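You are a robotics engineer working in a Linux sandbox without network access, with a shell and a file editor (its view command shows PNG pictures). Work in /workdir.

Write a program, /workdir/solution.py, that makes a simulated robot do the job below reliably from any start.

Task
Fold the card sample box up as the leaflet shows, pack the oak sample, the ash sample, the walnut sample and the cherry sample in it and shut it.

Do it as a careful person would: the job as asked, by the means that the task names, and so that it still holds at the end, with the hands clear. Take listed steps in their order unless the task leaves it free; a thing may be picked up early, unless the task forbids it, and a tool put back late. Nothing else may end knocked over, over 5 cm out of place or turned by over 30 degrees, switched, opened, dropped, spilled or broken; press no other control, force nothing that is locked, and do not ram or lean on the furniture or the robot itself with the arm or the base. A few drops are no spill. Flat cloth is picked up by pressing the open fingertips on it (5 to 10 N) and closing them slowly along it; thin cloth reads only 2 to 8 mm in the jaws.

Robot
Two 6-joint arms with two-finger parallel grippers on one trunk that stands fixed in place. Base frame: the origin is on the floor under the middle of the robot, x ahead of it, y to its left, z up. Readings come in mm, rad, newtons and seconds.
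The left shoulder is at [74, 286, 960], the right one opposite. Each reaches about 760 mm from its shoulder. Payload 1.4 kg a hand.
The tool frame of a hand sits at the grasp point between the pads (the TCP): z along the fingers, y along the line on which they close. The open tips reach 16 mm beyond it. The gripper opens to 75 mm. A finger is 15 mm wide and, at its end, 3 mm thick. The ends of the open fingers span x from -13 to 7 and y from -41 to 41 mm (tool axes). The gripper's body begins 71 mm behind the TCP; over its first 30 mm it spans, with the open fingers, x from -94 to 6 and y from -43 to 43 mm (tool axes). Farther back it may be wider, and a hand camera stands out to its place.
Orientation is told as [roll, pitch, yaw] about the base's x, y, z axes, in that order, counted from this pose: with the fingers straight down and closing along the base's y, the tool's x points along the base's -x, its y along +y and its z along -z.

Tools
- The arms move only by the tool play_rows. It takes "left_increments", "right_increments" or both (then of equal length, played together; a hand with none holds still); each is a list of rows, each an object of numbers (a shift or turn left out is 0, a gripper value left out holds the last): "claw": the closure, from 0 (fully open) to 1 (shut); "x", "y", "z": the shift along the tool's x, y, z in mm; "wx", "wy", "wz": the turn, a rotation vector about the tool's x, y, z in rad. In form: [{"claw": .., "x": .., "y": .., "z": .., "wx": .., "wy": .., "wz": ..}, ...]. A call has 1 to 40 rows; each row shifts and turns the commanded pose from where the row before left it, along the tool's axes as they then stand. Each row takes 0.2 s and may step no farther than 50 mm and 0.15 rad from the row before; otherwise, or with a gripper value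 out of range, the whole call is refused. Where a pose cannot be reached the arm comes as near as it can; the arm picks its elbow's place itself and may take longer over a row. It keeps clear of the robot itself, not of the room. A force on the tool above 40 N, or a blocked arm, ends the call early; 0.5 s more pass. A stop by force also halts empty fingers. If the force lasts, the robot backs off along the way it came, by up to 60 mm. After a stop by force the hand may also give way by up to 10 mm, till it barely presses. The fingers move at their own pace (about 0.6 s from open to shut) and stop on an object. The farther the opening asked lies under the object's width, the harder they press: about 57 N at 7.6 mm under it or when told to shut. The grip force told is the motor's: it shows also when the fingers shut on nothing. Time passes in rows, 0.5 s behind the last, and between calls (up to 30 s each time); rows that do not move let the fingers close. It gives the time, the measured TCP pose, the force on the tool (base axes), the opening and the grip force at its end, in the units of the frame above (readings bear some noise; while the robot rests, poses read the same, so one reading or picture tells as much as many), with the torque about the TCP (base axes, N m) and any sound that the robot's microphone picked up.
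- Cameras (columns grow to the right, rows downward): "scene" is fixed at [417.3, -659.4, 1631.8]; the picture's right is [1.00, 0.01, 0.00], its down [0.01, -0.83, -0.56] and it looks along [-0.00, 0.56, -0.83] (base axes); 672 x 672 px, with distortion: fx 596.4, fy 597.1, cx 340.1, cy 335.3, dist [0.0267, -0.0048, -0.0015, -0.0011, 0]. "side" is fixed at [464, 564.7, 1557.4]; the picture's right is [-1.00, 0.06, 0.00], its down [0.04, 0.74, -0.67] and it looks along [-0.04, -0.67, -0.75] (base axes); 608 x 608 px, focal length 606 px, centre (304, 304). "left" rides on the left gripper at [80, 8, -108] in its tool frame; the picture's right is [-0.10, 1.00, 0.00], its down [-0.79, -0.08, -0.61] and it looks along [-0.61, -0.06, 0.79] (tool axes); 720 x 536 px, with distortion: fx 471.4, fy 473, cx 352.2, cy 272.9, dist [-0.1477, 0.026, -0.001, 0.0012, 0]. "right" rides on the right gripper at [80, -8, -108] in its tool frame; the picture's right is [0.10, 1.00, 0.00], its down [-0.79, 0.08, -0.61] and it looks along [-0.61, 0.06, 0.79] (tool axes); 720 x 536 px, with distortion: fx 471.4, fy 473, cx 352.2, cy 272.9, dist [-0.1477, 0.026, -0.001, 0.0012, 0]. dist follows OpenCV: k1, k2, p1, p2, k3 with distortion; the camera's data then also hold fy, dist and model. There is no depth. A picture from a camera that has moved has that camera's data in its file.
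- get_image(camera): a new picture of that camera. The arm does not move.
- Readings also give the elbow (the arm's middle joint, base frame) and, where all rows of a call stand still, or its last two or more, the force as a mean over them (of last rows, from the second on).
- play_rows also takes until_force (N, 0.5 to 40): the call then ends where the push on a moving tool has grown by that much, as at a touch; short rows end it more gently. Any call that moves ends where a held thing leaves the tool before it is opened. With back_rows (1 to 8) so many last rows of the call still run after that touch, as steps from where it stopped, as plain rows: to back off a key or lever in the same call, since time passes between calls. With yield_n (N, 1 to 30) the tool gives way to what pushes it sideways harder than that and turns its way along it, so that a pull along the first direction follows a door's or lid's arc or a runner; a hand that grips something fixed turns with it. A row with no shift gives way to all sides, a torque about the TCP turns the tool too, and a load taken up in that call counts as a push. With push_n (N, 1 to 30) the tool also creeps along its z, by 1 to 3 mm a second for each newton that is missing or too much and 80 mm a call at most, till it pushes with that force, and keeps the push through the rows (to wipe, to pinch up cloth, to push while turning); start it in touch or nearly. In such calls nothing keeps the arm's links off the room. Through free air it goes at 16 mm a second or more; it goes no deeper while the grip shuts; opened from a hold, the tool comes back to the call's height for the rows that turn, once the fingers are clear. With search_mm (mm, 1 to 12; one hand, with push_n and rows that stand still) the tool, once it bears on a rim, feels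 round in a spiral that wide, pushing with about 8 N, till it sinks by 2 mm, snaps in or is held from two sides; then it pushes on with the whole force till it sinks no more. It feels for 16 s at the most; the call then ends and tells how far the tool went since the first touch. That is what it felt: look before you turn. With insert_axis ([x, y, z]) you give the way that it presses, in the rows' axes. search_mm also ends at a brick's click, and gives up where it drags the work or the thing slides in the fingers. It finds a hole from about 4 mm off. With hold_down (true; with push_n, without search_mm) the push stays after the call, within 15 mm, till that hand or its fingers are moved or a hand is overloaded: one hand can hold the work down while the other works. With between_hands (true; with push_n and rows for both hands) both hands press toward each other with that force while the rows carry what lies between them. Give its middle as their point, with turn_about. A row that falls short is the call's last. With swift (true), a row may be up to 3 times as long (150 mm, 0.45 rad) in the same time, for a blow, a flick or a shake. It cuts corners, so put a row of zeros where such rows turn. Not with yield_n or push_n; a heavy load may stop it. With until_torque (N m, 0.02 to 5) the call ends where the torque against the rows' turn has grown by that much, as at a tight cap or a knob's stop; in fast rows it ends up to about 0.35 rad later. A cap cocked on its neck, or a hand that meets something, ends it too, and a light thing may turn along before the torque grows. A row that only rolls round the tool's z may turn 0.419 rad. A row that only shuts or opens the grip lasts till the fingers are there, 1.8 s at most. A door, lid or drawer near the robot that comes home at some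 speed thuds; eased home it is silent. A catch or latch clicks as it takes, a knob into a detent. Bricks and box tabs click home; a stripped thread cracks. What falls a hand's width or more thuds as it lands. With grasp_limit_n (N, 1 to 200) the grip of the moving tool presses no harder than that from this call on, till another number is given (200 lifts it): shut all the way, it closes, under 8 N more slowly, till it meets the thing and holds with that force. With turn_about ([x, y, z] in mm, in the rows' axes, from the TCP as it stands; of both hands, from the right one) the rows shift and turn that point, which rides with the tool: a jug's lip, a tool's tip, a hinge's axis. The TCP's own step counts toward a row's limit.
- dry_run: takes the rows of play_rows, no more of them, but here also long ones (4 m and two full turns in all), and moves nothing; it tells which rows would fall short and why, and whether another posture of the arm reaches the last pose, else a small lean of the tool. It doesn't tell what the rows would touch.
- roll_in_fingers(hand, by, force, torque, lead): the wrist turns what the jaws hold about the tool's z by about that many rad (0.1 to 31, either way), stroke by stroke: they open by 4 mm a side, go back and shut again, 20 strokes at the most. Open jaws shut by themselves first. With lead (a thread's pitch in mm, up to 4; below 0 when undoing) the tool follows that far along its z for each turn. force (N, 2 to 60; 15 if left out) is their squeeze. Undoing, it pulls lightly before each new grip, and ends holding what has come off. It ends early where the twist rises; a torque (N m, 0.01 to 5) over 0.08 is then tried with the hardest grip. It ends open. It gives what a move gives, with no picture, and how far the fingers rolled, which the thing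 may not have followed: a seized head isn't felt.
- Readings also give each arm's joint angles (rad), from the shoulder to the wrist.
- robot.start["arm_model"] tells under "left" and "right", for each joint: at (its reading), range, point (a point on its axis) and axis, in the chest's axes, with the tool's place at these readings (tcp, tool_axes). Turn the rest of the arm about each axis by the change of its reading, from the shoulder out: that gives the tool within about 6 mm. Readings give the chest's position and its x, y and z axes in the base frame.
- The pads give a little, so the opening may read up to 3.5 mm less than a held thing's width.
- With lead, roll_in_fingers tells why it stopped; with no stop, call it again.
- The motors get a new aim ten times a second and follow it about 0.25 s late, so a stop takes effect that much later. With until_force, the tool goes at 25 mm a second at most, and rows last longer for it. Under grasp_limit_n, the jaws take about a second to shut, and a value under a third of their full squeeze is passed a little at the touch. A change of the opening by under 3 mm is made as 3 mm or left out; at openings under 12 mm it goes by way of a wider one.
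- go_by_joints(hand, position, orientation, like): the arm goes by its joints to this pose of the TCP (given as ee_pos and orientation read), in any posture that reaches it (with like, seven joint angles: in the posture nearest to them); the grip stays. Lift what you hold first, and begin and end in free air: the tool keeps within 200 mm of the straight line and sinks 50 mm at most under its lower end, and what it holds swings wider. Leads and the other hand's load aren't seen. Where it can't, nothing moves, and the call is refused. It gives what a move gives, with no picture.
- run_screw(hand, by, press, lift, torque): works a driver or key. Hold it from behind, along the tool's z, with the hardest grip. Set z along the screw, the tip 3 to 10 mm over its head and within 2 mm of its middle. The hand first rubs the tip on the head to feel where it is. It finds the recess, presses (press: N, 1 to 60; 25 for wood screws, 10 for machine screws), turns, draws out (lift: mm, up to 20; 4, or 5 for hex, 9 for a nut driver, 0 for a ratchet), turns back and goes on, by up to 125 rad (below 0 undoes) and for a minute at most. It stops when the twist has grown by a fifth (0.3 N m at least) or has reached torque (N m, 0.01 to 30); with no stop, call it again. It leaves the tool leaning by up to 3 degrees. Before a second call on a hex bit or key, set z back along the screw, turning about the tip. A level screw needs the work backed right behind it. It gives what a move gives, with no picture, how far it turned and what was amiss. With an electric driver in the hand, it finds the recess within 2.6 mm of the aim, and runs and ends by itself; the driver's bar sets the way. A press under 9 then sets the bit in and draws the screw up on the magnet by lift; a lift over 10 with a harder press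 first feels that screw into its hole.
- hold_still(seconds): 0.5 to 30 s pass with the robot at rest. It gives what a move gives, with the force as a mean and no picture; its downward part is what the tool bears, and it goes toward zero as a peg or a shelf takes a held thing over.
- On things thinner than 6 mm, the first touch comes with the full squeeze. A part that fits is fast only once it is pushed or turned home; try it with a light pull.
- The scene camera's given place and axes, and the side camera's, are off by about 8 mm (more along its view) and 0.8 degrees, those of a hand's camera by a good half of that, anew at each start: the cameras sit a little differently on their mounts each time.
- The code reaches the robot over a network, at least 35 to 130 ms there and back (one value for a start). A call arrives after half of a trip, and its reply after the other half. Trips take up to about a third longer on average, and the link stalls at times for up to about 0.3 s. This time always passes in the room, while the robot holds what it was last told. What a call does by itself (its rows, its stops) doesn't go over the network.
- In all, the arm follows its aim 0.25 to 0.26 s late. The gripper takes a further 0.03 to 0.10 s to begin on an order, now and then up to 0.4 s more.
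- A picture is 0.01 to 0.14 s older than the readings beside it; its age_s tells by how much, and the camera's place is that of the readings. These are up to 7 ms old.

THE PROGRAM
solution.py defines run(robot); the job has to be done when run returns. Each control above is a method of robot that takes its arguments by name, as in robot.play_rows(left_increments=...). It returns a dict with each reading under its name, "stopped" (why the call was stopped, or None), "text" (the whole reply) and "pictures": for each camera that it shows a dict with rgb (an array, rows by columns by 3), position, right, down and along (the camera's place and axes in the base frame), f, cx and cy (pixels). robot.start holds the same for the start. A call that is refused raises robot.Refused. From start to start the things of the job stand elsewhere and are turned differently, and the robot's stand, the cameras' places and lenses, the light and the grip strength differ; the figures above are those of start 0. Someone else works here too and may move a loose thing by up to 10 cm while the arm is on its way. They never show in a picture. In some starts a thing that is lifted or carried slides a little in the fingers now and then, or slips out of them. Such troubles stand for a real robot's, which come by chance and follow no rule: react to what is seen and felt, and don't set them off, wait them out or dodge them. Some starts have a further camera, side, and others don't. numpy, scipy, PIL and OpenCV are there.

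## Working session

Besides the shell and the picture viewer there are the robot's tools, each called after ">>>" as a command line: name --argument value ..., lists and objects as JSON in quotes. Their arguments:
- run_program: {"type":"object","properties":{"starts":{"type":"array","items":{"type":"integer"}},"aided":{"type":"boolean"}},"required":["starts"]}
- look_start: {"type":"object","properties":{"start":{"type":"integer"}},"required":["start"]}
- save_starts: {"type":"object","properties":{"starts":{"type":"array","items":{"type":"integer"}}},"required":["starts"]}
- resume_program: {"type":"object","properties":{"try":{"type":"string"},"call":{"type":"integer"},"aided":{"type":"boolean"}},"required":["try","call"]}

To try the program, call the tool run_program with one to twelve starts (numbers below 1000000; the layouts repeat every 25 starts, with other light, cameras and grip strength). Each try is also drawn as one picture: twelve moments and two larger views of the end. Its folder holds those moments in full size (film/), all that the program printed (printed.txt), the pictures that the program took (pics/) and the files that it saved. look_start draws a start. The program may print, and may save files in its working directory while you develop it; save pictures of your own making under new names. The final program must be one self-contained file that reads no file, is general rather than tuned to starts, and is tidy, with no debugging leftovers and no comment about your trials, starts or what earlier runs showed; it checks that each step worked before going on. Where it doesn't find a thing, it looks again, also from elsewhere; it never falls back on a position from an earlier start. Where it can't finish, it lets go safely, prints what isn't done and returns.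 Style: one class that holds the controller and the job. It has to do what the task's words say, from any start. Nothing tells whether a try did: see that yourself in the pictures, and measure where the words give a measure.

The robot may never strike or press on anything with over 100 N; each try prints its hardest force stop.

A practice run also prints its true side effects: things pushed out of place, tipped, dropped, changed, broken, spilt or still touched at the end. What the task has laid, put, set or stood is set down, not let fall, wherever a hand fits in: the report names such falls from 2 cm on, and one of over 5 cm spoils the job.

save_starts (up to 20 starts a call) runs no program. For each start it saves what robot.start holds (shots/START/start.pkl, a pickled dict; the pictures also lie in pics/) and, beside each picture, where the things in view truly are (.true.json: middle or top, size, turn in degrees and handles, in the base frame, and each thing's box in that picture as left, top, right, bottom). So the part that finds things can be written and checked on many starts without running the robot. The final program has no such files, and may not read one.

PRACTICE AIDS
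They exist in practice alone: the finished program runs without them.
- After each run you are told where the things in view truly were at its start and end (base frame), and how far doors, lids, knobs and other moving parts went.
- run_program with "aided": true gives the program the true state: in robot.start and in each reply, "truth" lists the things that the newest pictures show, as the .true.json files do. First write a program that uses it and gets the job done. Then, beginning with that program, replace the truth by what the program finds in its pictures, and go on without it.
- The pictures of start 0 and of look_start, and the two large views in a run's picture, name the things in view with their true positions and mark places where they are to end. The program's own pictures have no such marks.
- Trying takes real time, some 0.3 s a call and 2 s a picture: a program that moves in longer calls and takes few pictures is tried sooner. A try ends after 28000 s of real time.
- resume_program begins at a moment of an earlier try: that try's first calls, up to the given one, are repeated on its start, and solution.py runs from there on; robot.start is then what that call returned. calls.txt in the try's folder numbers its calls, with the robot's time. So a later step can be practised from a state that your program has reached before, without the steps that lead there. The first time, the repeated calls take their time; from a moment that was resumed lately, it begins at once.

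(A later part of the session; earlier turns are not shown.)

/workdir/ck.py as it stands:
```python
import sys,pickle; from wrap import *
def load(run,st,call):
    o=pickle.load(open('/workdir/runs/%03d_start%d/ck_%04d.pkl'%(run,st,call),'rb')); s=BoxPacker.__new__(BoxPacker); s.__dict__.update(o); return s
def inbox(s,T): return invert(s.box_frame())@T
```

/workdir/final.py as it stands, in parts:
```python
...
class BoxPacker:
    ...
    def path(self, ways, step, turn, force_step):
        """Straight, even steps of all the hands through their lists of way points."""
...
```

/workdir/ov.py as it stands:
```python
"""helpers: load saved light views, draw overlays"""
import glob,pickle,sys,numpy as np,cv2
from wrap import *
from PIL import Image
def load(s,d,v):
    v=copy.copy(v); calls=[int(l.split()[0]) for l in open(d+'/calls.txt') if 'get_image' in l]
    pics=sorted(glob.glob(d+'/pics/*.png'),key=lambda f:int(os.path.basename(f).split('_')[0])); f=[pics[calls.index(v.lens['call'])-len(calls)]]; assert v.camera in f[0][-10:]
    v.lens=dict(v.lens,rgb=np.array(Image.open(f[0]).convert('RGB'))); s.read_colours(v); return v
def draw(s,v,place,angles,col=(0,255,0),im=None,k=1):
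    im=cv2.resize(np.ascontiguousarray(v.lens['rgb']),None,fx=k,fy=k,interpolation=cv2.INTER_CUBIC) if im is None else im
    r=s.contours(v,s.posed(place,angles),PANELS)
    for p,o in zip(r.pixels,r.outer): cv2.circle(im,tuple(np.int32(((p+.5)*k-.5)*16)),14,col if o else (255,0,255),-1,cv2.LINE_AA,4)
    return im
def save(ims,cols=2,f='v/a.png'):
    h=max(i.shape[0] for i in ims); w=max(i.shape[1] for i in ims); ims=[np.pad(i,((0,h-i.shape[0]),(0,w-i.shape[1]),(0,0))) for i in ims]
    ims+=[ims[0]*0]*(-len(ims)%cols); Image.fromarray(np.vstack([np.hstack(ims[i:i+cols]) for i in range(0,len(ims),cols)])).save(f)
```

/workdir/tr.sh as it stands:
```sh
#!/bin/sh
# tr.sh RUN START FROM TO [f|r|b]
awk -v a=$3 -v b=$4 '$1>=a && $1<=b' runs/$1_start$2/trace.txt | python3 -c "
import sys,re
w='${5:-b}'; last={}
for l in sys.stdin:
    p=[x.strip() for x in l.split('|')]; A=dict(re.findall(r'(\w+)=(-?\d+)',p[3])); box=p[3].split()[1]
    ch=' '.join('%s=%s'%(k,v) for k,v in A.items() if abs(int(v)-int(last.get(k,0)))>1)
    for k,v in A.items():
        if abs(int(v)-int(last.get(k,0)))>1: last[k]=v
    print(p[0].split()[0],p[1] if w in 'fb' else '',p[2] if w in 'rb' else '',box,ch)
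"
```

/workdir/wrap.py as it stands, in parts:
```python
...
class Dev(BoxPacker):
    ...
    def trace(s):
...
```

```bash
cd /workdir && for s in 30 0 9 10 11 14 15 16 31; do awk '/fold_ear/' runs/066_start$s/trace.txt | grep -E "^[0-9]+ fold_ear \| p\[1[23][0-9],-1[01][0-9],[0-9]+\]" | head -4 | cut -d'|' -f1,2 | cut -c1-75; echo; done
```

```text
404 fold_ear | p[130,-107,78] e[3,-1,2] F[0,0,-3] w[0,0,0] g8/0 
405 fold_ear | p[130,-107,43] e[-4,3,-4] F[0,-1,4] w[0,0,0] g0/0 
406 fold_ear | p[130,-107,30] e[-5,3,-4] F[0,-1,3] w[0,0,0] g0/0 
407 fold_ear | p[130,-107,18] e[-2,2,-1] F[0,-1,3] w[0,0,1] g0/0 

494 fold_ear | p[129,-107,79] e[0,1,0] F[-1,-1,7] w[0,0,0] g0/0 
495 fold_ear | p[129,-107,44] e[-1,1,-2] F[-1,-1,9] w[0,0,0] g0/0 
496 fold_ear | p[129,-107,31] e[-2,1,-3] F[0,-1,4] w[0,0,0] g0/0 
497 fold_ear | p[129,-107,19] e[-3,0,-4] F[0,-1,4] w[0,0,0] g0/0 

409 fold_ear | p[131,-107,76] e[3,0,-4] F[0,0,0] w[0,0,0] g1/0 
410 fold_ear | p[131,-107,41] e[4,0,1] F[0,0,-2] w[0,0,0] g0/40 
411 fold_ear | p[131,-107,29] e[4,0,-2] F[0,0,0] w[0,0,0] g0/39 
412 fold_ear | p[131,-107,16] e[2,0,1] F[0,0,1] w[0,0,0] g0/40 

392 fold_ear | p[129,-107,79] e[3,3,-8] F[0,0,-2] w[0,0,0] g0/0 
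393 fold_ear | p[129,-107,44] e[4,3,-9] F[1,1,-10] w[0,0,0] g0/0 
394 fold_ear | p[129,-107,31] e[6,2,-1] F[1,2,-15] w[0,0,0] g0/0 
395 fold_ear | p[129,-107,19] e[-2,1,-5] F[0,1,-8] w[-1,0,0] g0/0 

573 fold_ear | p[131,-107,75] e[-3,-1,-8] F[0,0,3] w[0,0,0] g0/0 
574 fold_ear | p[131,-107,40] e[1,2,-2] F[0,0,-2] w[0,0,0] g0/0 
575 fold_ear | p[131,-107,28] e[1,2,-2] F[0,0,-2] w[0,0,0] g0/0 
576 fold_ear | p[131,-107,15] e[-1,0,-2] F[0,0,-1] w[0,0,0] g0/0 

460 fold_ear | p[130,-107,78] e[2,1,-3] F[1,1,-7] w[0,0,0] g0/0 
461 fold_ear | p[130,-107,43] e[4,0,-1] F[0,0,-3] w[0,0,0] g0/0 
462 fold_ear | p[130,-107,30] e[7,0,5] F[0,0,-6] w[0,0,0] g0/0 
463 fold_ear | p[130,-107,18] e[-4,-1,-13] F[0,0,0] w[0,0,-1] g0/0 

445 fold_ear | p[129,-108,77] e[2,2,-2] F[0,0,-1] w[0,0,0] g0/0 
446 fold_ear | p[129,-108,42] e[0,2,-7] F[0,0,-3] w[0,0,0] g0/0 
447 fold_ear | p[129,-108,30] e[0,2,-7] F[0,0,-2] w[0,0,0] g0/0 
448 fold_ear | p[129,-108,17] e[0,2,-1] F[0,0,-1] w[0,0,1] g0/0 

503 fold_ear | p[133,-106,74] e[5,0,-6] F[0,1,-7] w[0,0,0] g12/0 
504 fold_ear | p[133,-106,39] e[5,0,-2] F[0,0,-4] w[0,0,0] g0/0 
505 fold_ear | p[133,-106,27] e[5,1,2] F[0,0,-5] w[0,0,0] g0/0 
506 fold_ear | p[133,-106,14] e[-2,0,-5] F[0,0,0] w[0,0,0] g0/0 

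395 fold_ear | p[128,-108,79] e[1,0,-4] F[0,0,-4] w[0,0,0] g0/0 
396 fold_ear | p[128,-108,44] e[2,0,-2] F[0,0,-4] w[0,0,0] g0/0 
397 fold_ear | p[128,-108,32] e[1,0,-1] F[0,0,-4] w[0,0,0] g0/0 
398 fold_ear | p[128,-108,19] e[1,0,0] F[0,0,-4] w[0,0,0] g0/0 
```

```bash
cd /workdir && tail -14 runs/066_start10/log.txt | cut -c1-140; ./tr.sh 066 10 760 790 r | cut -c1-120; echo; grep -A14 "lock_front>" runs/066_start30/log.txt | cut -c1-100 | head -12; echo; tail -22 runs/066_start31/log.txt | cut -c1-150
```

```text
728 lock_front> [3,-2,-1] fw=89 wt=89 iw=90 fs=89 ns=89 | fw-6 wt-5 iw+6
749 pinch> [3,-2,-1] Nw=17 | nbe-5
764 pinch> [3,-2,-1]  | nbe-5
779 pinch> [4,-2,-1]  | nbe-5
795 pinch> [6,-3,-1]  | nbe-5
811 pinch> [8,-3,-1]  | nbe-5
   STOP 814 None [('left hand out of reach, approached as far as the arm can', "row 1 (row 1: the arm can't take that pose from this posture
Stopped while creasing the far wing: left hand out of reach, approached as far as the arm can
   back_off at call 814 pinch
824 pinch> [8,-3,-1]  | nbe-6
839 pinch> [8,-3,-1]  | nbe-6
Not finished: gave up while creasing the far wing (6 tries did not do it); this and the later steps are not done.
   back_off at call 839 pinch
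calls 841 real 2825 s cpu 150 s
760  p[-22,296,180] e[2,-3,-1] F[0,0,-4] w[0,0,0] g52/0 [0,-1,0] fw=89 wt=89 iw=90 ffe=90 ns=89 nfe=90 Nw=17
761  p[-22,296,180] e[2,-4,-2] F[1,0,-4] w[0,0,0] g75/0 [0,-1,0] 
765  p[85,211,63] e[0,-1,-1] F[1,1,-15] w[0,0,0] g51/0 [-1,-1,0] fbe=84
766  p[85,211,17] e[4,-4,-3] F[1,1,-19] w[0,0,0] g51/0 [-1,-1,0] fs=89
767  p[85,211,11] e[2,-3,-7] F[0,1,-10] w[0,0,0] g51/0 [-1,-1,0] 
768  p[85,211,11] e[-2,1,0] F[0,1,-12] w[0,0,1] g51/0 [-1,-1,0] 
769  p[85,211,11] e[6,-4,11] F[1,1,-18] w[0,0,1] g51/0 [-1,-1,0] 
770  p[111,211,1] e[4,-4,3] F[3,1,-29] w[0,0,-8] g51/0 [-1,-1,0] 
771  p[94,211,2] e[2,-3,0] F[1,1,-46] w[0,0,-25] g51/0 [-1,-1,0] 
772  p[92,211,2] e[0,-4,0] F[0,1,-41] w[0,0,-25] g36/16 [-1,-1,0] 
773  p[85,211,3] e[-10,-2,1] F[1,1,-30] w[0,0,-25] g0/12 [1,-1,0] 
774  p[85,211,93] e[-1,-2,-8] F[1,1,-16] w[0,0,0] g52/0 [0,-1,0] 
775  p[-22,297,180] e[3,-4,-1] F[1,0,-5] w[0,0,0] g52/0 [0,0,0] 
776  p[-22,297,180] e[3,-4,-1] F[1,0,-5] w[0,0,0] g75/0 [0,0,0] 
780  p[85,211,63] e[1,-2,-2] F[1,2,-21] w[0,0,0] g54/0 [-1,-1,0] 
781  p[85,211,17] e[4,-4,1] F[1,2,-24] w[0,0,0] g54/0 [-1,-1,0] 
782  p[85,211,11] e[1,-2,-7] F[1,1,-19] w[0,0,0] g54/0 [-1,-1,0] 
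783  p[85,211,11] e[4,-4,15] F[1,2,-21] w[0,0,1] g54/0 [-1,-1,0] 
784  p[85,211,11] e[-4,3,-7] F[0,2,-22] w[0,0,-1] g54/0 [-1,-1,0] 
785  p[111,211,1] e[-4,0,3] F[2,1,-25] w[0,0,-8] g54/0 [-1,-1,0] 
786  p[94,211,2] e[-5,1,0] F[1,1,-40] w[0,0,-25] g54/0 [-1,-1,0] 
787  p[92,211,2] e[-5,0,0] F[0,2,-43] w[0,0,-25] g45/17 [-1,-1,0] 
788  p[85,211,3] e[-5,1,0] F[1,1,-33] w[0,0,-25] g45/16 [-1,-1,0] Fw=3
789  p[85,211,3] e[-15,0,0] F[2,1,-30] w[0,0,-25] g18/0 [1,-1,0] 
790  p[85,211,93] e[3,-5,10] F[2,1,-21] w[0,0,0] g52/0 [1,-1,0] 

671 lock_front> [4,0,0] fw=89 wt=88 iw=91 fs=89 | wt-29 iw+8
690 pinch> [4,0,0] Nw=18 | 
708 pinch> [5,0,0]  | 
729 pinch> [5,0,0] Fw=16 | 
749 pinch> [6,1,0] flap=17 | 
791 fold_wing> [9,5,2] Fw=96 | 
832 fold_wing> [8,6,2] Nw=98 | 
864 fold_flap> [8,6,1] flap=55 | 
898 break_back> [7,6,2] bw=20 flap=50 | 
935 raise_back> [7,7,2] bw=39 | 
  S 938 oak 0.85 err [4,-2,-1] moved [1,-2] True
  S 940 oak 0.69 err [2,0,0] moved [-2,2] True

234 pinch> [1,3,0] fs=16 | 
274 fold_side> [0,3,-1] fs=83 ffe=-4 fbe=-4 | 
317 fold_side> [3,1,1] ns=85 nfe=-14 nbe=-14 | 
350 fold_ear> [3,1,1] fs=72 fbe=84 | 
391 fold_ear> [3,1,1] ns=74 nbe=90 | 
428 fold_ear> [3,1,1] ffe=93 | 
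461 fold_ear> [3,1,1] nfe=82 | 
482 pinch> [3,0,1] iw=15 | 
503 pinch> [4,0,1] iw=27 | 
529 right_side> [4,-1,1] fs=84 | 
557 right_side> [3,0,1] ns=85 | 
602 raise_front> [3,0,1] fw=50 iw=48 ns=82 | wt+10 iw-10
   STOP 624 stopped in row 1 (right hand): the held thing left the tool; the commanded pose is now the measured one [] clock: 1159.1/left_ee_pos: [374
   SOUND 649 heard: click, click ['heard']
661 lock_front> [4,2,1] fw=89 wt=88 iw=91 fs=89 ffe=90 ns=89 nfe=90 | fw-11 nfe-7
725 lock_front> [4,2,1]  | fw-11 ffe-6 nfe-7
786 lock_front> [4,2,1]  | fw-10 nfe-6
849 lock_front> [4,1,1]  | wt-13 iw+10 ffe-6 nfe-6
912 lock_front> [4,0,0]  | fw-10 wt-13 iw+5 ffe-8 nfe-6
Not finished: gave up while rolling the inner wall in (5 tries did not do it); this and the later steps are not done.
   back_off at call 912 lock_front
calls 914 real 3055 s cpu 171 s
```

```bash
cd /workdir && cat v/edges.json | cut -c1-400; echo; grep -h "lock_front>" runs/0[56]*_start*/log.txt | cut -d' ' -f4- | cut -c1-90 | sed 's/ [fn][sf]e*=[0-9]*//g' | sort | uniq | head -60; tail -32 runs/066_start15/log.txt | grep -v "^  S" | cut -c1-170; ls runs/066_start31/look* | wc -l
```

```text
[267, 257, 291, 259, 271, 315, 225, 201, 299, 267, 313, 219, 255, 309, 271, 261, 263, 259, 263, 215, 311, 263, 211, 319, 269]


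 | fw-10 nfe-6
 | fw-10 wt-13 iw+5 ffe-8 nfe-6
 | fw-11 ffe-6 nfe-7
 | wt-13 iw+10 ffe-6 nfe-6
fw=89 wt=86 iw=93
fw=89 wt=88 iw=91
fw=89 wt=88 iw=91 | fw-11 nfe-7
fw=89 wt=88 iw=91 | wt-20 iw+9 ffe-6
fw=89 wt=88 iw=91 | wt-22 iw-7
fw=89 wt=88 iw=91 | wt-29 iw+8
fw=89 wt=88 iw=92 | wt-19 iw-13 ffe-5
fw=89 wt=89 iw=90 | fw-6 wt-5 iw+6
fw=89 wt=89 iw=90 | wt-12 iw+5 ffe-6
fw=89 wt=89 iw=90 | wt-14 iw+11 nfe-7 nbe-5
fw=89 wt=89 iw=90 | wt-27 ffe-6 nfe-9
fw=89 wt=89 iw=90 | wt-28
fw=89 wt=89 iw=90 | wt-28 ffe-6 nfe-6
fw=89 wt=89 iw=90 | wt-28 iw+8 nfe-6
fw=89 wt=89 iw=90 | wt-33 iw+5 ffe-6 nfe-5
fw=89 wt=90 iw=89
fw=89 wt=90 iw=89 | wt-33 ffe-5 nfe-7
fw=89 wt=90 iw=90
fw=89 wt=91 iw=88 | wt-27 iw+7 nfe-8
wt=47 iw=63
wt=52 iw=46
962 fold_flap> [7,17,0] flap=56 | nbe-6
998 break_back> [7,20,1] bw=20 flap=50 | nbe-6
1035 raise_back> [7,21,1] bw=39 | SHARE 0.71 nbe-6
1063 transfer> [7,21,1]  | SHARE 0.66 nbe-6
1092 transfer> [7,21,1]  | SHARE 0.70 nbe-6
1121 transfer> [7,21,1]  | SHARE 0.70 nbe-6
1158 transfer> [7,20,1] flap=54 | SHARE 0.70 nbe-6
1224 shut> [9,16,2] bw=52 lid=53 flap=25 nbe=88 | SHARE 0.72 flap+23 nbe-11
   STOP 1269 stopped in row 3 (left hand): the force on the tool passed its limit at 51 N (the readings are from after the stop); the commanded pose is now the measured o
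Stopped while shutting the box: stopped in row 3 (left hand): the force on the tool passed its limit at 51 N (the readings are from after the stop); the commanded pose is
   back_off at call 1269 shut
1280 shut> [15,7,1] flap=20 | SHARE 0.68 flap+9 fbe+5 nbe-9
1332 shut> [25,-12,2]  | SHARE 0.63 flap+30 nbe-7
   JUMP box [456,-143,741] [456,-165,741] call 1350 shut
   JUMP oak sample [494,-173,751] [494,-195,751] call 1350 shut
   JUMP ash sample [418,-175,751] [419,-197,751] call 1350 shut
   JUMP walnut sample [416,-130,751] [416,-152,751] call 1350 shut
   JUMP cherry sample [496,-127,751] [497,-149,751] call 1350 shut
1383 shut> [34,-50,0]  | SHARE 0.28 ERR [ 0.3 36.5  0.2] bw+50 lid-47 flap+35 nbe-7
1386 shut> [34,-50,0]  | SHARE 0.67 bw+5 lid-5 flap+29 nbe-9
Not finished: gave up while shutting the box (4 tries did not do it); this and the later steps are not done.
   back_off at call 1386 shut
calls 1388 real 4120 s cpu 246 s
20
```

```bash
cd /workdir && ./tr.sh 066 15 1159 1222 b | cut -c1-150 | sed 's/ w\[0,0,0\]//g; s/ g[0-9]*\/[0-9]*//g' | awk 'NR<6 || NR>17'; echo; ./tr.sh 066 14 1160 1192 b | cut -c1-150 | sed 's/ w\[0,0,0\]//g; s/ g[0-9]*\/[0-9]*//g' | awk 'NR%2==0'
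```

```text
1159 p[0,-101,90] e[5,3,-2] F[0,-2,2] p[-18,276,180] e[1,-1,-5] F[0,0,-1] [-2,0,0] fw=89 wt=88 iw=91 flap=54 fs=89 ffe=9
1160 p[0,-86,30] e[4,4,-2] F[-1,0,0] p[-18,276,180] e[1,-1,-5] F[0,0,-1] [-2,0,0] 
1161 p[0,-80,30] e[5,3,-3] F[0,0,0] p[-18,276,180] e[1,-1,-5] F[0,0,-1] [-1,1,0] 
1162 p[0,-80,30] e[0,2,-1] F[-1,-2,1] w[-1,-1,1] p[-18,276,180] e[1,-1,-5] F[0,0,-1] [-2,2,0] 
1163 p[0,-80,30] e[-1,1,-1] F[-1,-2,2] w[-1,-2,2] p[-18,276,180] e[1,-1,-5] F[0,0,-1] [-2,2,0] 
1176 p[0,-80,30] e[-2,0,1] F[-1,-2,2] w[-1,-2,2] p[0,122,155] e[-1,1,-1] F[0,-1,-1] w[0,0,1] [-2,1,0] lid=4
1177 p[0,-80,30] e[-2,0,1] F[-1,-2,2] w[-1,-2,2] p[0,110,155] e[1,-1,0] F[0,-1,-1] w[0,0,1] [-2,1,0] 
1178 p[0,-80,30] e[-2,0,1] F[-1,-2,2] w[-1,-2,2] p[0,98,155] e[1,1,1] F[0,-2,-2] w[0,0,1] [-2,1,0] 
1179 p[0,-80,30] e[-2,0,1] F[-1,-2,2] w[-1,-2,2] p[0,86,155] e[1,1,0] F[0,-2,-1] [-2,1,0] 
1180 p[0,-80,30] e[-2,0,1] F[-1,-2,2] w[-1,-2,2] p[0,73,151] e[0,0,-1] F[0,-1,-1] [-2,1,0] bw=88 lid=6
1181 p[0,-80,30] e[-2,0,1] F[-1,-2,2] w[-1,-2,2] p[0,60,146] e[0,2,-1] F[0,-2,-2] [-2,1,0] bw=90 lid=9
1182 p[0,-80,30] e[-2,0,1] F[-1,-2,1] w[-1,-2,2] p[0,50,139] e[2,2,-1] F[0,-3,-2] [-2,0,0] lid=15
1183 p[0,-80,30] e[-2,0,1] F[-1,-2,1] w[-1,-2,2] p[0,41,132] e[0,1,-1] F[0,-3,-2] w[0,-1,0] [-2,0,0] lid=22
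1184 p[0,-80,30] e[-2,0,1] F[-1,-2,1] w[-1,-2,2] p[0,36,122] e[0,-1,5] F[0,-2,-2] w[0,-1,0] [-2,0,0] lid=28
1185 p[0,-80,30] e[-2,-1,2] F[-1,-2,1] w[-1,-2,2] p[0,30,112] e[0,-3,4] F[0,-2,-3] w[0,-1,-1] [-2,0,0] lid=36
1186 p[0,-80,30] e[-2,-1,2] F[-1,-2,1] w[-1,-2,2] p[0,28,103] e[0,-4,5] F[0,-2,-4] w[0,-1,-1] [-2,0,0] lid=42 nbe=90
1187 p[0,-80,30] e[-2,-1,2] F[-1,-2,1] w[-1,-2,2] p[0,26,93] e[1,-2,3] F[0,-1,-4] w[0,0,-2] [-2,0,0] lid=48
1188 p[0,-80,30] e[-2,-1,2] F[-1,-2,1] w[-1,-2,2] p[0,23,77] e[0,-1,2] F[0,-2,-4] w[0,0,-2] [-2,0,0] lid=61
1189 p[0,-80,30] e[-1,-1,2] F[-1,-2,1] w[-1,-2,2] p[0,23,73] e[1,-1,1] F[0,-1,-4] w[0,0,-2] [-2,0,0] lid=66
1190 p[0,-105,85] e[1,3,-6] F[0,-1,0] p[0,23,73] e[1,-1,1] F[0,-1,-4] w[0,0,-2] [-2,0,0] 
1191 p[0,-100,85] e[3,4,-3] F[-1,0,-2] p[0,23,73] e[1,-1,0] F[0,-1,-4] w[0,0,-2] [-2,0,0] 
1192 p[0,-100,85] e[1,1,-2] F[0,-1,0] w[0,-1,1] p[0,23,73] e[1,-1,0] F[0,-1,-4] w[0,0,-2] [-2,0,0] 
1193 p[0,-100,85] e[0,0,-1] F[0,-1,1] w[0,-1,2] p[0,23,73] e[1,-1,0] F[0,-1,-3] w[0,0,-2] [-2,0,0] 
1194 p[0,-96,85] e[0,2,-1] F[0,0,1] w[0,0,2] p[0,23,73] e[0,-1,-1] F[0,-1,-4] w[0,0,-2] [-2,0,0] lid=68
1195 p[0,-93,85] e[-2,3,-2] F[0,0,2] w[0,0,2] p[0,23,73] e[0,-1,-2] F[-1,-1,-3] w[0,-1,-2] [-2,0,0] 
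1196 p[0,-91,82] e[-1,2,2] F[0,1,-3] w[0,0,2] p[0,23,73] e[0,-1,-3] F[-1,0,-1] w[-1,-1,-2] [-2,0,0] 
1197 p[0,-89,79] e[-1,1,3] F[0,1,-5] w[0,0,2] p[0,23,73] e[0,-1,-2] F[-1,0,0] w[-1,-1,-1] [-2,0,0] flap=58
1198 p[0,-86,76] e[0,2,1] F[0,2,-5] w[0,0,1] p[0,23,73] e[0,0,-2] F[-1,1,1] w[-1,0,-1] [-2,0,0] flap=66
1199 p[0,-83,73] e[0,2,1] F[0,2,-5] w[0,0,1] p[0,23,73] e[-2,0,-1] F[-1,1,1] w[-1,0,-1] [-2,0,0] lid=70 flap=70
1200 p[0,-80,70] e[0,1,1] F[0,1,-4] w[0,1,1] p[0,23,73] e[-1,0,-1] F[0,0,1] w[-1,0,0] [-2,0,0] flap=78
1201 p[0,-76,67] e[1,1,1] F[0,1,-3] w[0,1,1] p[0,23,73] e[-1,-1,0] F[0,0,1] w[-1,-1,0] [-1,2,0] bw=87 lid=72 flap=80
1202 p[0,-73,66] e[1,1,-1] F[0,1,-2] w[0,0,1] p[0,23,73] e[0,0,0] F[0,0,1] w[-1,0,0] [-1,2,0] 
1203 p[0,-69,65] e[1,-1,0] F[0,2,-2] w[0,0,1] p[0,23,73] e[0,-1,0] F[0,1,1] w[-1,0,0] [-1,2,0] lid=74 flap=83
1204 p[0,-66,64] e[1,-2,1] F[0,2,-2] w[0,0,1] p[0,23,73] e[0,0,0] F[0,1,1] [-1,2,0] bw=85 flap=85
1205 p[0,-62,63] e[1,-4,1] F[0,3,-3] w[0,1,1] p[0,23,73] e[1,1,1] F[0,0,0] [0,3,0] 
1206 p[0,-58,62] e[1,-7,1] F[0,4,-3] w[0,1,0] p[0,23,73] e[-1,-1,1] F[0,0,0] [0,3,0] flap=89
1207 p[0,-57,57] e[0,3,-5] F[0,2,0] w[0,3,0] p[0,22,71] e[-1,1,1] F[0,-1,-4] w[0,-1,-2] [-1,5,0] flap=99
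1208 p[0,-57,51] e[0,1,-4] F[0,2,2] w[0,2,1] p[0,22,69] e[-1,1,3] F[0,-3,-7] w[0,-2,-4] [-1,5,0] flap=96
1209 p[0,-57,51] e[0,0,-3] F[-1,1,4] w[-1,1,2] p[0,21,67] e[-2,1,5] F[0,-4,-9] w[0,-2,-6] [-1,4,0] bw=87
1210 p[0,-57,51] e[-1,0,-3] F[-1,0,5] w[-1,1,3] p[0,20,65] e[-2,-2,8] F[0,-5,-11] w[0,-3,-8] [-1,4,0] bw=90 lid=70 flap=101
1211 p[0,-57,51] e[0,-1,-3] F[-1,0,5] w[-1,1,3] p[0,19,63] e[-2,-2,10] F[1,-6,-14] w[1,-4,-9] [-1,4,0] 
1212 p[0,-57,51] e[0,-1,-3] F[0,0,6] w[-1,1,3] p[0,19,61] e[-2,-1,13] F[1,-6,-17] w[1,-4,-12] [0,4,0] 
1213 p[0,-160,120] e[3,2,-5] F[0,-2,3] p[0,19,61] e[0,-2,2] F[0,-2,-5] w[0,-1,-5] [0,-4,0] bw=86 lid=81 flap=57
1214 p[0,-160,120] e[3,2,-5] F[0,-2,3] p[0,17,56] e[0,-3,0] F[0,0,-8] w[0,-1,-7] [0,-4,0] bw=88 lid=88 flap=38
1215 p[0,-160,120] e[3,2,-4] F[0,-2,3] p[0,17,51] e[0,-4,5] F[0,0,-12] w[0,1,-10] [0,-4,0] bw=90 flap=31
1216 p[0,-160,120] e[3,2,-4] F[0,-2,3] p[0,17,51] e[-1,-3,5] F[-1,0,-20] w[0,0,-18] [0,-4,0] lid=90 flap=4
1217 p[0,-160,120] e[3,2,-4] F[0,-2,3] p[0,47,141] e[1,0,-1] F[0,1,1] [0,-4,0] bw=60 lid=58 flap=25 nbe=88
1218 p[0,-160,120] e[4,2,-4] F[0,-2,3] p[-18,276,180] e[2,0,-1] F[0,1,-2] [0,-4,0] lid=53
1219 p[0,-160,120] e[3,2,-4] F[0,-2,3] p[-18,276,180] e[2,0,-1] F[0,1,-2] [0,-4,0] 
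1220 p[-29,-194,180] e[2,4,-2] F[0,-1,-2] p[-18,276,180] e[2,0,-2] F[0,1,-2] [0,-4,0] bw=52
1221 p[-29,-194,180] e[0,4,-3] F[0,-1,0] p[-18,276,180] e[2,0,-2] F[0,1,-2] [0,-4,0] 

1161 p[0,-80,30] e[1,1,1] F[0,0,0] w[0,-1,1] p[0,26,93] e[2,-2,3] F[0,-2,-3] w[0,0,-1] [0,-1,0] lid=50
1163 p[0,-80,30] e[1,1,1] F[0,0,0] w[0,-1,1] p[0,23,73] e[1,0,2] F[0,-1,-4] w[0,0,-2] [0,-1,0] lid=66
1165 p[0,-105,85] e[1,0,-3] F[0,0,2] p[0,23,73] e[1,-1,-1] F[0,-1,-4] w[0,0,-2] [0,-1,0] 
1167 p[0,-100,85] e[0,0,-1] F[0,0,3] w[0,0,1] p[0,23,73] e[1,-1,-1] F[0,-1,-4] w[0,0,-2] [0,-1,0] 
1169 p[0,-93,85] e[2,1,1] F[0,1,2] w[0,1,1] p[0,23,73] e[1,-1,-2] F[-1,0,-1] w[0,0,-2] [0,-1,0] 
1171 p[0,-89,79] e[1,2,-1] F[-1,1,-3] w[0,1,0] p[0,23,73] e[0,0,-1] F[-1,0,0] w[0,-1,-2] [-1,0,0] flap=61
1173 p[0,-83,73] e[1,2,1] F[-1,2,-4] w[0,1,1] p[0,23,73] e[-1,0,-1] F[0,0,0] w[0,-1,-1] [-1,0,0] flap=70
1175 p[0,-76,67] e[0,1,0] F[-1,2,-2] w[-1,2,1] p[0,23,73] e[-1,0,0] F[0,0,1] w[0,-1,-1] [-1,0,0] lid=72 flap=84
1177 p[0,-69,65] e[0,-1,0] F[-1,2,0] w[-1,1,1] p[0,23,73] e[0,0,0] F[0,0,0] w[0,-1,-1] [-1,1,0] lid=74 flap=90
1179 p[0,-62,63] e[0,-4,1] F[0,3,0] w[0,2,1] p[0,23,73] e[0,0,0] F[0,0,0] w[0,-1,-1] [-1,1,0] flap=94
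1181 p[0,-57,57] e[-2,1,-3] F[0,2,2] w[0,2,1] p[0,22,71] e[-2,0,1] F[0,-2,-4] w[0,-2,-3] [-3,4,-1] 
1183 p[0,-57,51] e[-2,-1,-4] F[1,1,5] w[0,2,3] p[0,21,67] e[-2,0,4] F[1,-5,-9] w[0,-3,-6] [-3,4,-1] bw=88 lid=75
1185 p[0,-57,51] e[0,-3,-2] F[1,2,6] w[0,2,4] p[0,19,63] e[-1,-3,8] F[1,-6,-12] w[1,-4,-10] [-1,2,0] 
1187 p[0,-160,120] e[1,-1,-1] F[0,-1,1] p[0,19,61] e[2,1,-4] F[-1,0,-3] w[0,-1,-5] [-1,2,-1] flap=89 fs=89 ns=89 Nw=98
1189 p[0,-160,120] e[1,-1,-2] F[0,-1,1] p[0,17,51] e[0,2,-1] F[0,0,-10] w[0,1,-9] [-1,2,-1] 
1191 p[0,-160,120] e[1,-1,-2] F[0,-1,1] p[0,47,141] e[-2,0,-5] F[0,2,3] [-1,2,0] 
```

```bash
cd /workdir; cat > q.py <<'E'
import glob,re
for f in sorted(glob.glob('runs/06*_start*/trace.txt')):
    L=[l for l in open(f) if ' shut |' in l]
    idx=[i for i,l in enumerate(L) if 'p[0,-160,120]' in l and 'p[0,-160,120]' not in L[i-1]]
    for i in idx[:1]:
        g=lambda l:' '.join(re.findall(r'(?:bw|lid|flap)=\d+',l))
        a=L[i-1].split('|'); print(f[5:-10],'| bent',g(L[i-7]),'| pressed',g(L[i-1]),a[1].split()[1],a[2].split()[1],a[3].split()[1],'| out',g(L[i]))
E
python3 q.py
```

```text
060_start5 | bent bw=90 lid=58 flap=97 | pressed bw=90 lid=66 flap=102 e[-1,-5,-6] e[2,-6,16] [0,-6,-1] | out bw=87 lid=86 flap=52
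060_start8 | bent bw=90 lid=57 flap=98 | pressed bw=90 lid=59 flap=90 e[2,-2,-2] e[0,-3,26] [1,-2,0] | out bw=90 lid=60 flap=54
061_start12 | bent bw=88 lid=72 flap=108 | pressed bw=90 lid=83 flap=114 e[-1,-2,-2] e[-1,0,-2] [0,1,-1] | out bw=87 lid=87 flap=91
061_start3 | bent bw=85 lid=75 flap=104 | pressed bw=87 lid=89 flap=102 e[-1,-3,-3] e[0,1,-4] [-1,2,0] | out bw=87 lid=89 flap=90
064_start1 | bent bw=88 lid=72 flap=104 | pressed bw=90 lid=84 flap=113 e[0,-4,-4] e[0,-1,-3] [-1,-1,-1] | out bw=87 lid=88 flap=90
064_start19 | bent bw=90 lid=69 flap=108 | pressed bw=90 lid=79 flap=118 e[1,-2,-2] e[0,-2,1] [1,-2,1] | out bw=87 lid=85 flap=92
064_start23 | bent bw=86 lid=77 flap=90 | pressed bw=87 lid=89 flap=104 e[0,2,-2] e[-3,3,-1] [-1,5,0] | out bw=87 lid=88 flap=90
064_start4 | bent bw=85 lid=76 flap=103 | pressed bw=87 lid=90 flap=102 e[1,-4,-2] e[0,0,-6] [-1,3,0] | out bw=87 lid=90 flap=89
064_start7 | bent bw=87 lid=74 flap=107 | pressed bw=87 lid=88 flap=107 e[-1,-3,-3] e[-1,1,-3] [-2,0,0] | out bw=87 lid=88 flap=90
064_start8 | bent bw=85 lid=76 flap=100 | pressed bw=89 lid=87 flap=111 e[0,-2,-2] e[1,-1,-3] [-1,3,0] | out bw=87 lid=88 flap=90
066_start0 | bent bw=87 lid=73 flap=103 | pressed bw=90 lid=72 flap=105 e[0,-2,-3] e[-2,-1,8] [0,1,1] | out bw=87 lid=89 flap=90
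066_start11 | bent bw=85 lid=75 flap=103 | pressed bw=87 lid=91 flap=101 e[0,-4,-2] e[0,1,-6] [-1,3,0] | out bw=87 lid=92 flap=88
066_start14 | bent bw=86 lid=77 flap=100 | pressed bw=87 lid=90 flap=101 e[0,-3,-2] e[1,1,-6] [-1,2,0] | out bw=87 lid=90 flap=89
066_start15 | bent bw=85 lid=74 flap=89 | pressed bw=90 lid=70 flap=101 e[0,-1,-3] e[-2,-1,13] [0,4,0] | out bw=86 lid=81 flap=57
066_start16 | bent bw=86 lid=74 flap=100 | pressed bw=88 lid=88 flap=109 e[0,-2,-2] e[1,0,-6] [1,2,-1] | out bw=87 lid=88 flap=90
066_start30 | bent bw=87 lid=70 flap=111 | pressed bw=88 lid=82 flap=118 e[-1,-3,-3] e[0,-1,1] [1,-6,-1] | out bw=87 lid=85 flap=92
066_start9 | bent bw=86 lid=76 flap=93 | pressed bw=87 lid=89 flap=99 e[1,-3,0] e[0,1,-5] [0,4,1] | out bw=87 lid=90 flap=89
```

```bash
cd /workdir && ./tr.sh 066 15 1228 1272 b | cut -c1-175 | sed 's/ w\[0,0,0\]//g; s/ g[0-9]*\/[0-9]*//g' | awk 'NR%3==0 || NR>39'; grep -n "STOP 1269" runs/066_start15/log.txt | cut -c1-120; grep -o "ft_force[^/]*" runs/066_start15/log.txt | head -3
```

```text
1230 p[0,-80,30] e[-1,1,-1] F[-1,-2,2] w[-1,-2,2] p[0,183,217] e[1,0,-2] F[1,0,1] [-2,1,0] flap=25
1233 p[0,-80,30] e[-1,1,0] F[-1,-2,2] w[-1,-2,2] p[0,79,134] e[2,-2,1] F[0,-1,-2] [-2,1,0] bw=54
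1236 p[0,-80,30] e[-1,0,0] F[-1,-1,2] w[-1,-2,2] p[0,45,117] e[1,4,5] F[0,-4,-4] [0,0,-1] lid=62 fbe=91 nbe=90
1239 p[0,-80,30] e[0,-11,-3] F[-1,2,0] w[-1,-2,2] p[0,25,92] e[8,3,31] F[0,-11,-12] w[0,-3,-4] [6,-13,-3] bw=65 fbe=102 nbe=104
1242 p[0,-80,30] e[0,-12,-4] F[-1,3,0] w[-1,-2,2] p[0,23,73] e[7,-5,49] F[1,-11,-15] w[0,-3,-4] [7,-15,-3] bw=71 lid=58 fbe=118 nbe=122 Nw=88
1245 p[0,-100,85] e[1,3,-7] F[0,-1,0] p[0,23,73] e[9,-19,45] F[0,-5,-13] w[0,-2,-4] [8,-23,-4] 
1248 p[0,-100,85] e[2,-1,1] F[-1,-1,0] w[0,-1,2] p[0,23,73] e[9,-21,45] F[0,-4,-12] w[0,-2,-4] [8,-23,-4] lid=56 fbe=122
1251 p[0,-91,82] e[4,-2,3] F[-1,4,-8] w[-1,2,1] p[0,23,73] e[9,-22,42] F[-1,-1,-12] w[0,-2,-5] [8,-23,-3] flap=8 nbe=115
1254 p[0,-83,73] e[9,0,8] F[-3,6,-13] w[-2,3,-2] p[0,23,73] e[10,-20,40] F[-1,-1,-11] w[0,-2,-5] [9,-22,-3] fbe=88
1257 p[0,-73,66] e[8,-3,0] F[-3,6,-11] w[-2,4,-3] p[0,23,73] e[9,-19,39] F[-1,-2,-11] w[0,-3,-5] [9,-19,-1] flap=22 nbe=105
1260 p[0,-62,63] e[8,-3,-1] F[-4,7,-8] w[-3,4,-2] p[0,23,73] e[9,-18,39] F[-1,-2,-11] w[0,-3,-5] [8,-17,-1] flap=26 nbe=100
1263 p[0,-57,51] e[6,6,2] F[-4,4,-6] w[-4,4,-1] p[0,22,69] e[7,-19,42] F[-1,-5,-16] w[0,-4,-9] [8,-16,-1] flap=20
1266 p[0,-57,51] e[0,-1,0] F[-5,5,-7] w[-4,3,-1] p[0,19,63] e[7,-23,43] F[0,-4,-18] w[0,-4,-11] [7,-15,-1] flap=6
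1267 p[0,-57,51] e[0,-2,0] F[-5,5,-7] w[-4,3,-1] p[0,19,61] e[7,-23,44] F[0,-4,-18] w[0,-4,-12] [7,-15,-1] bw=82 flap=2 nbe=96
1268 p[0,-160,120] e[3,2,-5] F[0,-2,3] p[0,19,61] e[9,-16,32] F[-1,0,-8] w[0,-1,-5] [7,-15,-1] lid=64 flap=20 nbe=92
1269 p[0,-160,120] e[3,3,-5] F[-1,-2,3] p[0,17,56] e[5,-8,2] F[-1,1,-9] w[0,-1,-7] [4,-10,0] bw=90 lid=86 fbe=90 nbe=90 Nw=93
1270 p[0,-160,120] e[3,3,-5] F[-1,-2,3] p[0,17,56] e[5,-7,-1] F[0,0,0] w[0,-1,-7] [4,-10,0] 
1271 p[0,-160,120] e[3,3,-5] F[0,0,0] p[4,44,36] e[1,1,0] F[0,0,0] [4,-10,0] 
1272 p[3,-159,114] e[0,0,0] F[0,0,0] p[4,69,130] e[-1,2,-2] F[0,1,3] [4,-11,0] bw=60 lid=58 fbe=88
50:   STOP 1269 stopped in row 3 (left hand): the force on the tool passed its limit at 51 N (the readings are from afte
ft_force: [5.0, -2.3, -0.8]
```

```bash
cd /workdir && cat tk.py tv.py | cut -c1-260; cat src/3_sight.py | sed -n 1,75p
```

```text
"""python3 tk.py ACT[,ACT] [every] [glob]: evaluate track offline"""
from ds import *
from multiprocessing import Pool
def one(f):
    s,L,vs=get(f); t=time.process_time(); H={'break_back':['back wall','lid'],'raise_back':['back wall','lid']}.get(L['act'],L['hinges']); r=s.track(vs,H); p,A=L['true']
    e={n:s.angles[n]-A[n] for n in HINGES}; e['roll']=sum(e[n] for n in ROLL); e['wall top']=e['inner wall']=0
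    if A['front wall']>30: e['far front ear']=e['near front ear']=0
    if A['lid']>80: e['far wing']=e['near wing']=e['flap']=e['far back ear']=e['near back ear']=0
    return f,L['act'],np.r_[(s.place-p)[:2],wrap(s.place[2]-p[2])],e,r,time.process_time()-t,A,L['hinges']
if __name__=='__main__':
    acts=sys.argv[1].split(','); ev=int(sys.argv[2]) if len(sys.argv)>2 else 1
    X=[f for f,L in index(*sys.argv[3:4]) if (L['act'] in acts or acts==['all']) and size(L['true'][0][:2]-L['home'][:2])<200][::ev]
    R=Pool(2).map(one,X,1); S=dict(SHORT,roll='roll')
    for a in sorted({r[1] for r in R}):
        Q=[r for r in R if r[1]==a]; E=np.array([r[2] for r in Q])
        print(a,len(Q),'rms',np.sqrt((E**2).mean(0)),'share %.2f..%.2f'%(min(r[4] for r in Q),max(r[4] for r in Q)),'t %.1f'%np.mean([r[5] for r in Q]),' '.join('%s%+.1f~%.1f'%(S[n],np.median(v),np.std(v)) for n in S for v in [[r[3][n] for r in Q if abs(r[6].g
        for f,_,e,h,sh,t,A,H in Q:
            bad=' '.join('%s%+.0f(%.0f)'%(S[n],x,A.get(n,sum(A[k] for k in ROLL))) for n,x in h.items() if abs(x)>float(os.environ.get('T',5)))
            if bad or size(e[:2])>3 or abs(e[2])>1: print('   ',f[5:-4].replace('_start',':').replace('look_',''),e,'%.2f'%sh,[S[x] for x in H],bad)
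from ds import *
ims=[]
for a in sys.argv[1:]:
    r,rest=a.split(':'); st,n=rest.split('/'); s,L,vs=get(f'runs/{r}_start{st}/look_{n}.pkl')
    H={'break_back':['back wall','lid'],'raise_back':['back wall','lid']}.get(L['act'],L['hinges']); s.track(vs,H); N=riding_on(H)
    print(a,'est',{SHORT[n]:round(x) for n,x in s.angles.items() if abs(x)>2},'true',{SHORT[n]:round(x) for n,x in L['true'][1].items() if abs(x)>2})
    for v in vs:
        k=2 if v.camera=='scene' else 1; im=draw(s,v,s.place,s.angles,k=k); c=(k*s.project(v,s.corners()[:60]).mean(0)).astype(int)
        ims.append(im[max(0,c[1]-230):,max(0,c[0]-250):][:460,:500])
save(ims,3)
    # ------------------------------------------------------------------ pictures

    def photo(self, camera):
        """A new picture with the best known pose of its camera, and maps of what its pixels show."""
        lens = self.robot.get_image(camera=camera)['pictures'][camera]
        view = SimpleNamespace(camera=camera, lens=lens)
        view.told = frame_of([lens['right'], lens['down'], lens['along']], lens['position'])
        if camera in HANDS:
            view.joints = self.read_joints(camera)
            view.torque = self.gravity(camera, view.joints)
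            view.mount = invert(self.chain(camera, view.joints)[0]) @ view.told
        view.pose = self.camera_pose(view)
        self.read_colours(view)
        return view

    def camera_pose(self, view, error=None):
        if view.camera not in HANDS:
            return view.told @ self.fixed_cameras[view.camera]
        error = self.arms[view.camera].error if error is None else error
        return self.corrected(view.camera, view.joints, view.torque, error) @ view.mount @ nudge(error[12:18])

    def read_colours(self, view):
        """Card and table are both brown, but card is yellower, in light and in shade alike."""
        red, green, blue = np.log(cv2.GaussianBlur(view.lens['rgb'].astype(np.float32), (0, 0), 0.9) + 3).transpose(2, 0, 1)
        colour = np.dstack([2 * green - red - blue, red - blue, green])
        if view.camera not in self.table_colour:
            pixels = self.top_down(view, colour, self.grid((450, 0), (130, 520), 6)).reshape(-1, 3)
            brown = pixels[(pixels[:, 1] > 0.3) & (pixels[:, 2] > 3.6)]
            self.table_colour[view.camera] = np.median(brown[brown[:, 0] < np.percentile(brown[:, 0], 15) + 0.11], 0)
        view.colour = colour - self.table_colour[view.camera]
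        yellow, warmth, light = view.colour.transpose(2, 0, 1)
        view.brown = np.clip((warmth + 0.3) / 0.15, 0, 1) * np.clip((light + 1.7) / 0.4, 0, 1)
        view.card = view.brown * np.clip((yellow - 0.095) / 0.08, -1, 1)

    @staticmethod
    def project(view, points, pose=None):
        lens = view.lens
        x, y, z = np.moveaxis(carry(invert(view.pose if pose is None else pose), points), -1, 0)
        x, y = x / np.maximum(z, 1), y / np.maximum(z, 1)
        k1, k2, p1, p2, k3 = lens.get('dist', np.zeros(5))
        r2 = np.minimum(x * x + y * y, 2)
        scale = 1 + r2 * (k1 + r2 * (k2 + r2 * k3))
        column = x * scale + 2 * p1 * x * y + p2 * (r2 + 2 * x * x)
        row = y * scale + 2 * p2 * x * y + p1 * (r2 + 2 * y * y)
        return np.stack([lens['f'] * column + lens['cx'], lens.get('fy', lens['f']) * row + lens['cy']], -1)

    @staticmethod
    def grid(centre, reach, step, height=0):
        """Points of a level plane over the table, x along the rows and y along the columns."""
        x, y = (middle + step * np.arange(-(half // step), half // step + 1) for middle, half in zip(centre, reach))
        return np.stack(np.meshgrid(x, y, [TABLE + height], indexing='ij'), -1)[:, :, 0]

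    def top_down(self, view, image, grid):
        pixels = self.project(view, grid).astype(np.float32)
        return cv2.remap(image.astype(np.float32), pixels[..., 0], pixels[..., 1], cv2.INTER_LINEAR)

    # ------------------------------------------------------------------ seeing the box

    def box_frame(self, place=None):
        """The box frame for a place (x, y, heading of the lid); it is left-handed with the lid on the right."""
        x, y, lid = self.place if place is None else place
        return frame(np.c_[self.mirror * heading(lid - 90), heading(lid), UP], (x, y, TABLE))

    def posed(self, place, angles):
        box = self.box_frame(place)
        return {name: box @ panel for name, panel in panel_frames(angles).items()}

    def locate(self, views, centre, reach, headings):
        """Search the table for the box's silhouette; give the best place and how much of it is borne out."""
        step, half = 4, 360
        grid = self.grid(centre, np.add(reach, half), step)
        maps = [self.top_down(view, view.card, grid) for view in views]
        best = (-np.inf, None)
        for lid in headings:
            panels, score, area = self.posed((*centre, lid), self.angles), 0, 0
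```

```bash
cd /workdir && cat ds.py | cut -c1-330; ls runs/066_start0/ck_11* runs/066_start0/ck_12* runs/066_start30/ck_1* | tr '\n' ' '; grep -h "^  S" runs/06[46]_start*/log.txt | grep -c .; grep "^  S" runs/06[46]_start*/log.txt | grep False | sed 's/runs.//; s/.log.txt//' | cut -c1-90 | awk '{k=$1 $4; if(c[k]++<3) print}'
```

```text
"""dataset of looks for track()"""
from ov import *
import final
def fresh(L):
    s=final.BoxPacker.__new__(final.BoxPacker); s.mirror=L['mirror']; s.table_colour=L['colour']; s.place,s.angles=L['prior'][0].copy(),dict(L['prior'][1]); s.home=L['home']; s.packed=L['packed']; s.doing=L['doing']; s.samples={}; s.locked={*ROLL,'far side','near side','far front ear','near front ear'} if sum(s.angles[n] for n i
    s.rear,s.front=HANDS[::s.mirror]; return s
def get(f):
    L=pickle.load(open(f,'rb')); s=fresh(L); d=os.path.dirname(f); s.card_light={}
    if os.path.exists(d+'/cl.pkl'): s.card_light=pickle.load(open(d+'/cl.pkl','rb'))
    else: [s.probe(load(s,d,v)) for v in pickle.load(open(d+'/look_01.pkl','rb'))['views']]; pickle.dump(s.card_light,open(d+'/cl.tmp%d'%os.getpid(),'wb')); os.rename(d+'/cl.tmp%d'%os.getpid(),d+'/cl.pkl')
    return s,L,[load(s,os.path.dirname(f),v) for v in L['views']]
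def index(pat='runs/06*_start*'):
    return [(f,pickle.load(open(f,'rb'))) for f in sorted(glob.glob(pat+'/look_*.pkl'))]
def show(fs,out='v/a.png',k=1,over=True):
    ims=[]
    for f in fs:
        s,L,vs=get(f)
        for v in vs:
            im=draw(s,v,*L['true']) if over else v.lens['rgb']
            if v.camera=='scene':
                c=s.project(v,s.corners(L['true'][0])).mean(0).astype(int); im=draw(s,v,*L['true'],k=2) if over else cv2.resize(im,None,fx=2,fy=2); im=im[max(0,2*c[1]-268):,max(0,2*c[0]-250):][:536,:500]
            ims.append(im)
    save(ims,3,out)
if __name__=='__main__': show(sys.argv[1:])
runs/066_start0/ck_1110.pkl runs/066_start0/ck_1135.pkl runs/066_start0/ck_1166.pkl runs/066_start0/ck_1194.pkl runs/066_start0/ck_1222.pkl runs/066_start0/ck_1284.pkl runs/066_start30/ck_1010.pkl runs/066_start30/ck_1072.pkl runs/066_start30/ck_1336.pkl runs/066_start30/ck_1391.pkl runs/066_start30/ck_1458.pkl 229
064_start4:  S 1030 cherry 0.33 err [-3,-5,81] moved [-57,12] False
064_start8:  S 997 cherry 0.76 err [11,-3,1] moved [8,-5] False
064_start8:  S 1061 walnut 0.65 err [-7,0,-1] moved [70,31] False
064_start8:  S 1123 ash 0.36 err [-29,-2,177] moved [-27,0] False
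064_start8:  S 1133 ash 0.34 err [-29,1,177] moved [-27,0] False
064_start8:  S 1143 ash 0.35 err [-29,1,177] moved [-27,0] False
066_start0:  S 102 walnut 0.79 err [0,-1,0] moved [51,26] False
066_start0:  S 104 walnut 0.85 err [1,0,0] moved [28,17] False
066_start11:  S 1218 ash 0.90 err [-7,-17,-2] moved [-2,-20] False
066_start13:  S 100 oak 0.62 err [1,0,-2] moved [2,-77] False
066_start14:  S 1103 walnut 0.50 err [-3,4,-1] moved [-2,0] False
066_start15:  S 1131 walnut 0.69 err [5,2,0] moved [3,-1] False
066_start16:  S 1063 cherry 0.58 err [0,3,3] moved [29,-55] False
066_start30:  S 982 oak 0.32 err [28,10,-135] moved [-48,18] False
066_start30:  S 1081 cherry 0.67 err [-1,3,0] moved [-1,2] False
066_start30:  S 1089 cherry 0.74 err [-1,1,1] moved [-1,2] False
066_start30:  S 1097 cherry 0.69 err [-1,0,0] moved [-1,1] False
066_start30:  S 1340 walnut 0.80 err [-7,31,-180] moved [-5,28] False
066_start30:  S 1348 walnut 0.63 err [-7,32,-180] moved [0,1] False
066_start30:  S 1350 walnut 0.81 err [-7,29,-180] moved [-6,27] False
066_start9:  S 54 cherry 0.78 err [0,4,0] moved [-8,-56] False
```

```bash
cd /workdir && grep -n "def load" -A8 ov.py | cut -c1-260; cat > hv.py <<'E'
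"""dataset of hover pictures: (run dir, call, wood, truth, view)"""
from ck import *
import json,glob
from PIL import Image
def picture(d,call):
    calls=[l.split()[-1] for l in open(d+'/calls.txt')]; k=sum(c=='get_image' for c in calls[:call])
    fs=sorted((f for f in glob.glob(d+'/pics/*.png') if not os.path.basename(f).startswith('000')),key=lambda f:int(os.path.basename(f).split('_')[0]))
    return fs[k-1]
if __name__=='__main__':
    ims=[]
    for a in sys.argv[1:]:
        r,st,c=a.split(':'); f=picture(f'runs/{r}_start{st}',int(c)); im=cv2.resize(cv2.imread(f),(540,402)); cv2.putText(im,a,(5,20),0,.6,(0,0,255),2); ims.append(im)
    while len(ims)%3: ims.append(ims[0]*0)
    cv2.imwrite('v/a.png',np.vstack([np.hstack(ims[i:i+3]) for i in range(0,len(ims),3)]))
E
python3 hv.py 066:30:1279 066:30:1281 066:30:1340 066:30:1348 064:8:1123 066:14:1103 066:11:1218 066:30:982 064:4:1030
```

```text
5:def load(s,d,v):
6-    v=copy.copy(v); calls=[int(l.split()[0]) for l in open(d+'/calls.txt') if 'get_image' in l]
7-    pics=sorted(glob.glob(d+'/pics/*.png'),key=lambda f:int(os.path.basename(f).split('_')[0])); f=[pics[calls.index(v.lens['call'])-len(calls)]]; assert v.camera in f[0][-10:]
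8-    v.lens=dict(v.lens,rgb=np.array(Image.open(f[0]).convert('RGB'))); s.read_colours(v); return v
9-def draw(s,v,place,angles,col=(0,255,0),im=None,k=1):
10-    im=cv2.resize(np.ascontiguousarray(v.lens['rgb']),None,fx=k,fy=k,interpolation=cv2.INTER_CUBIC) if im is None else im
11-    r=s.contours(v,s.posed(place,angles),PANELS)
12-    for p,o in zip(r.pixels,r.outer): cv2.circle(im,tuple(np.int32(((p+.5)*k-.5)*16)),14,col if o else (255,0,255),-1,cv2.LINE_AA,4)
13-    return im
```

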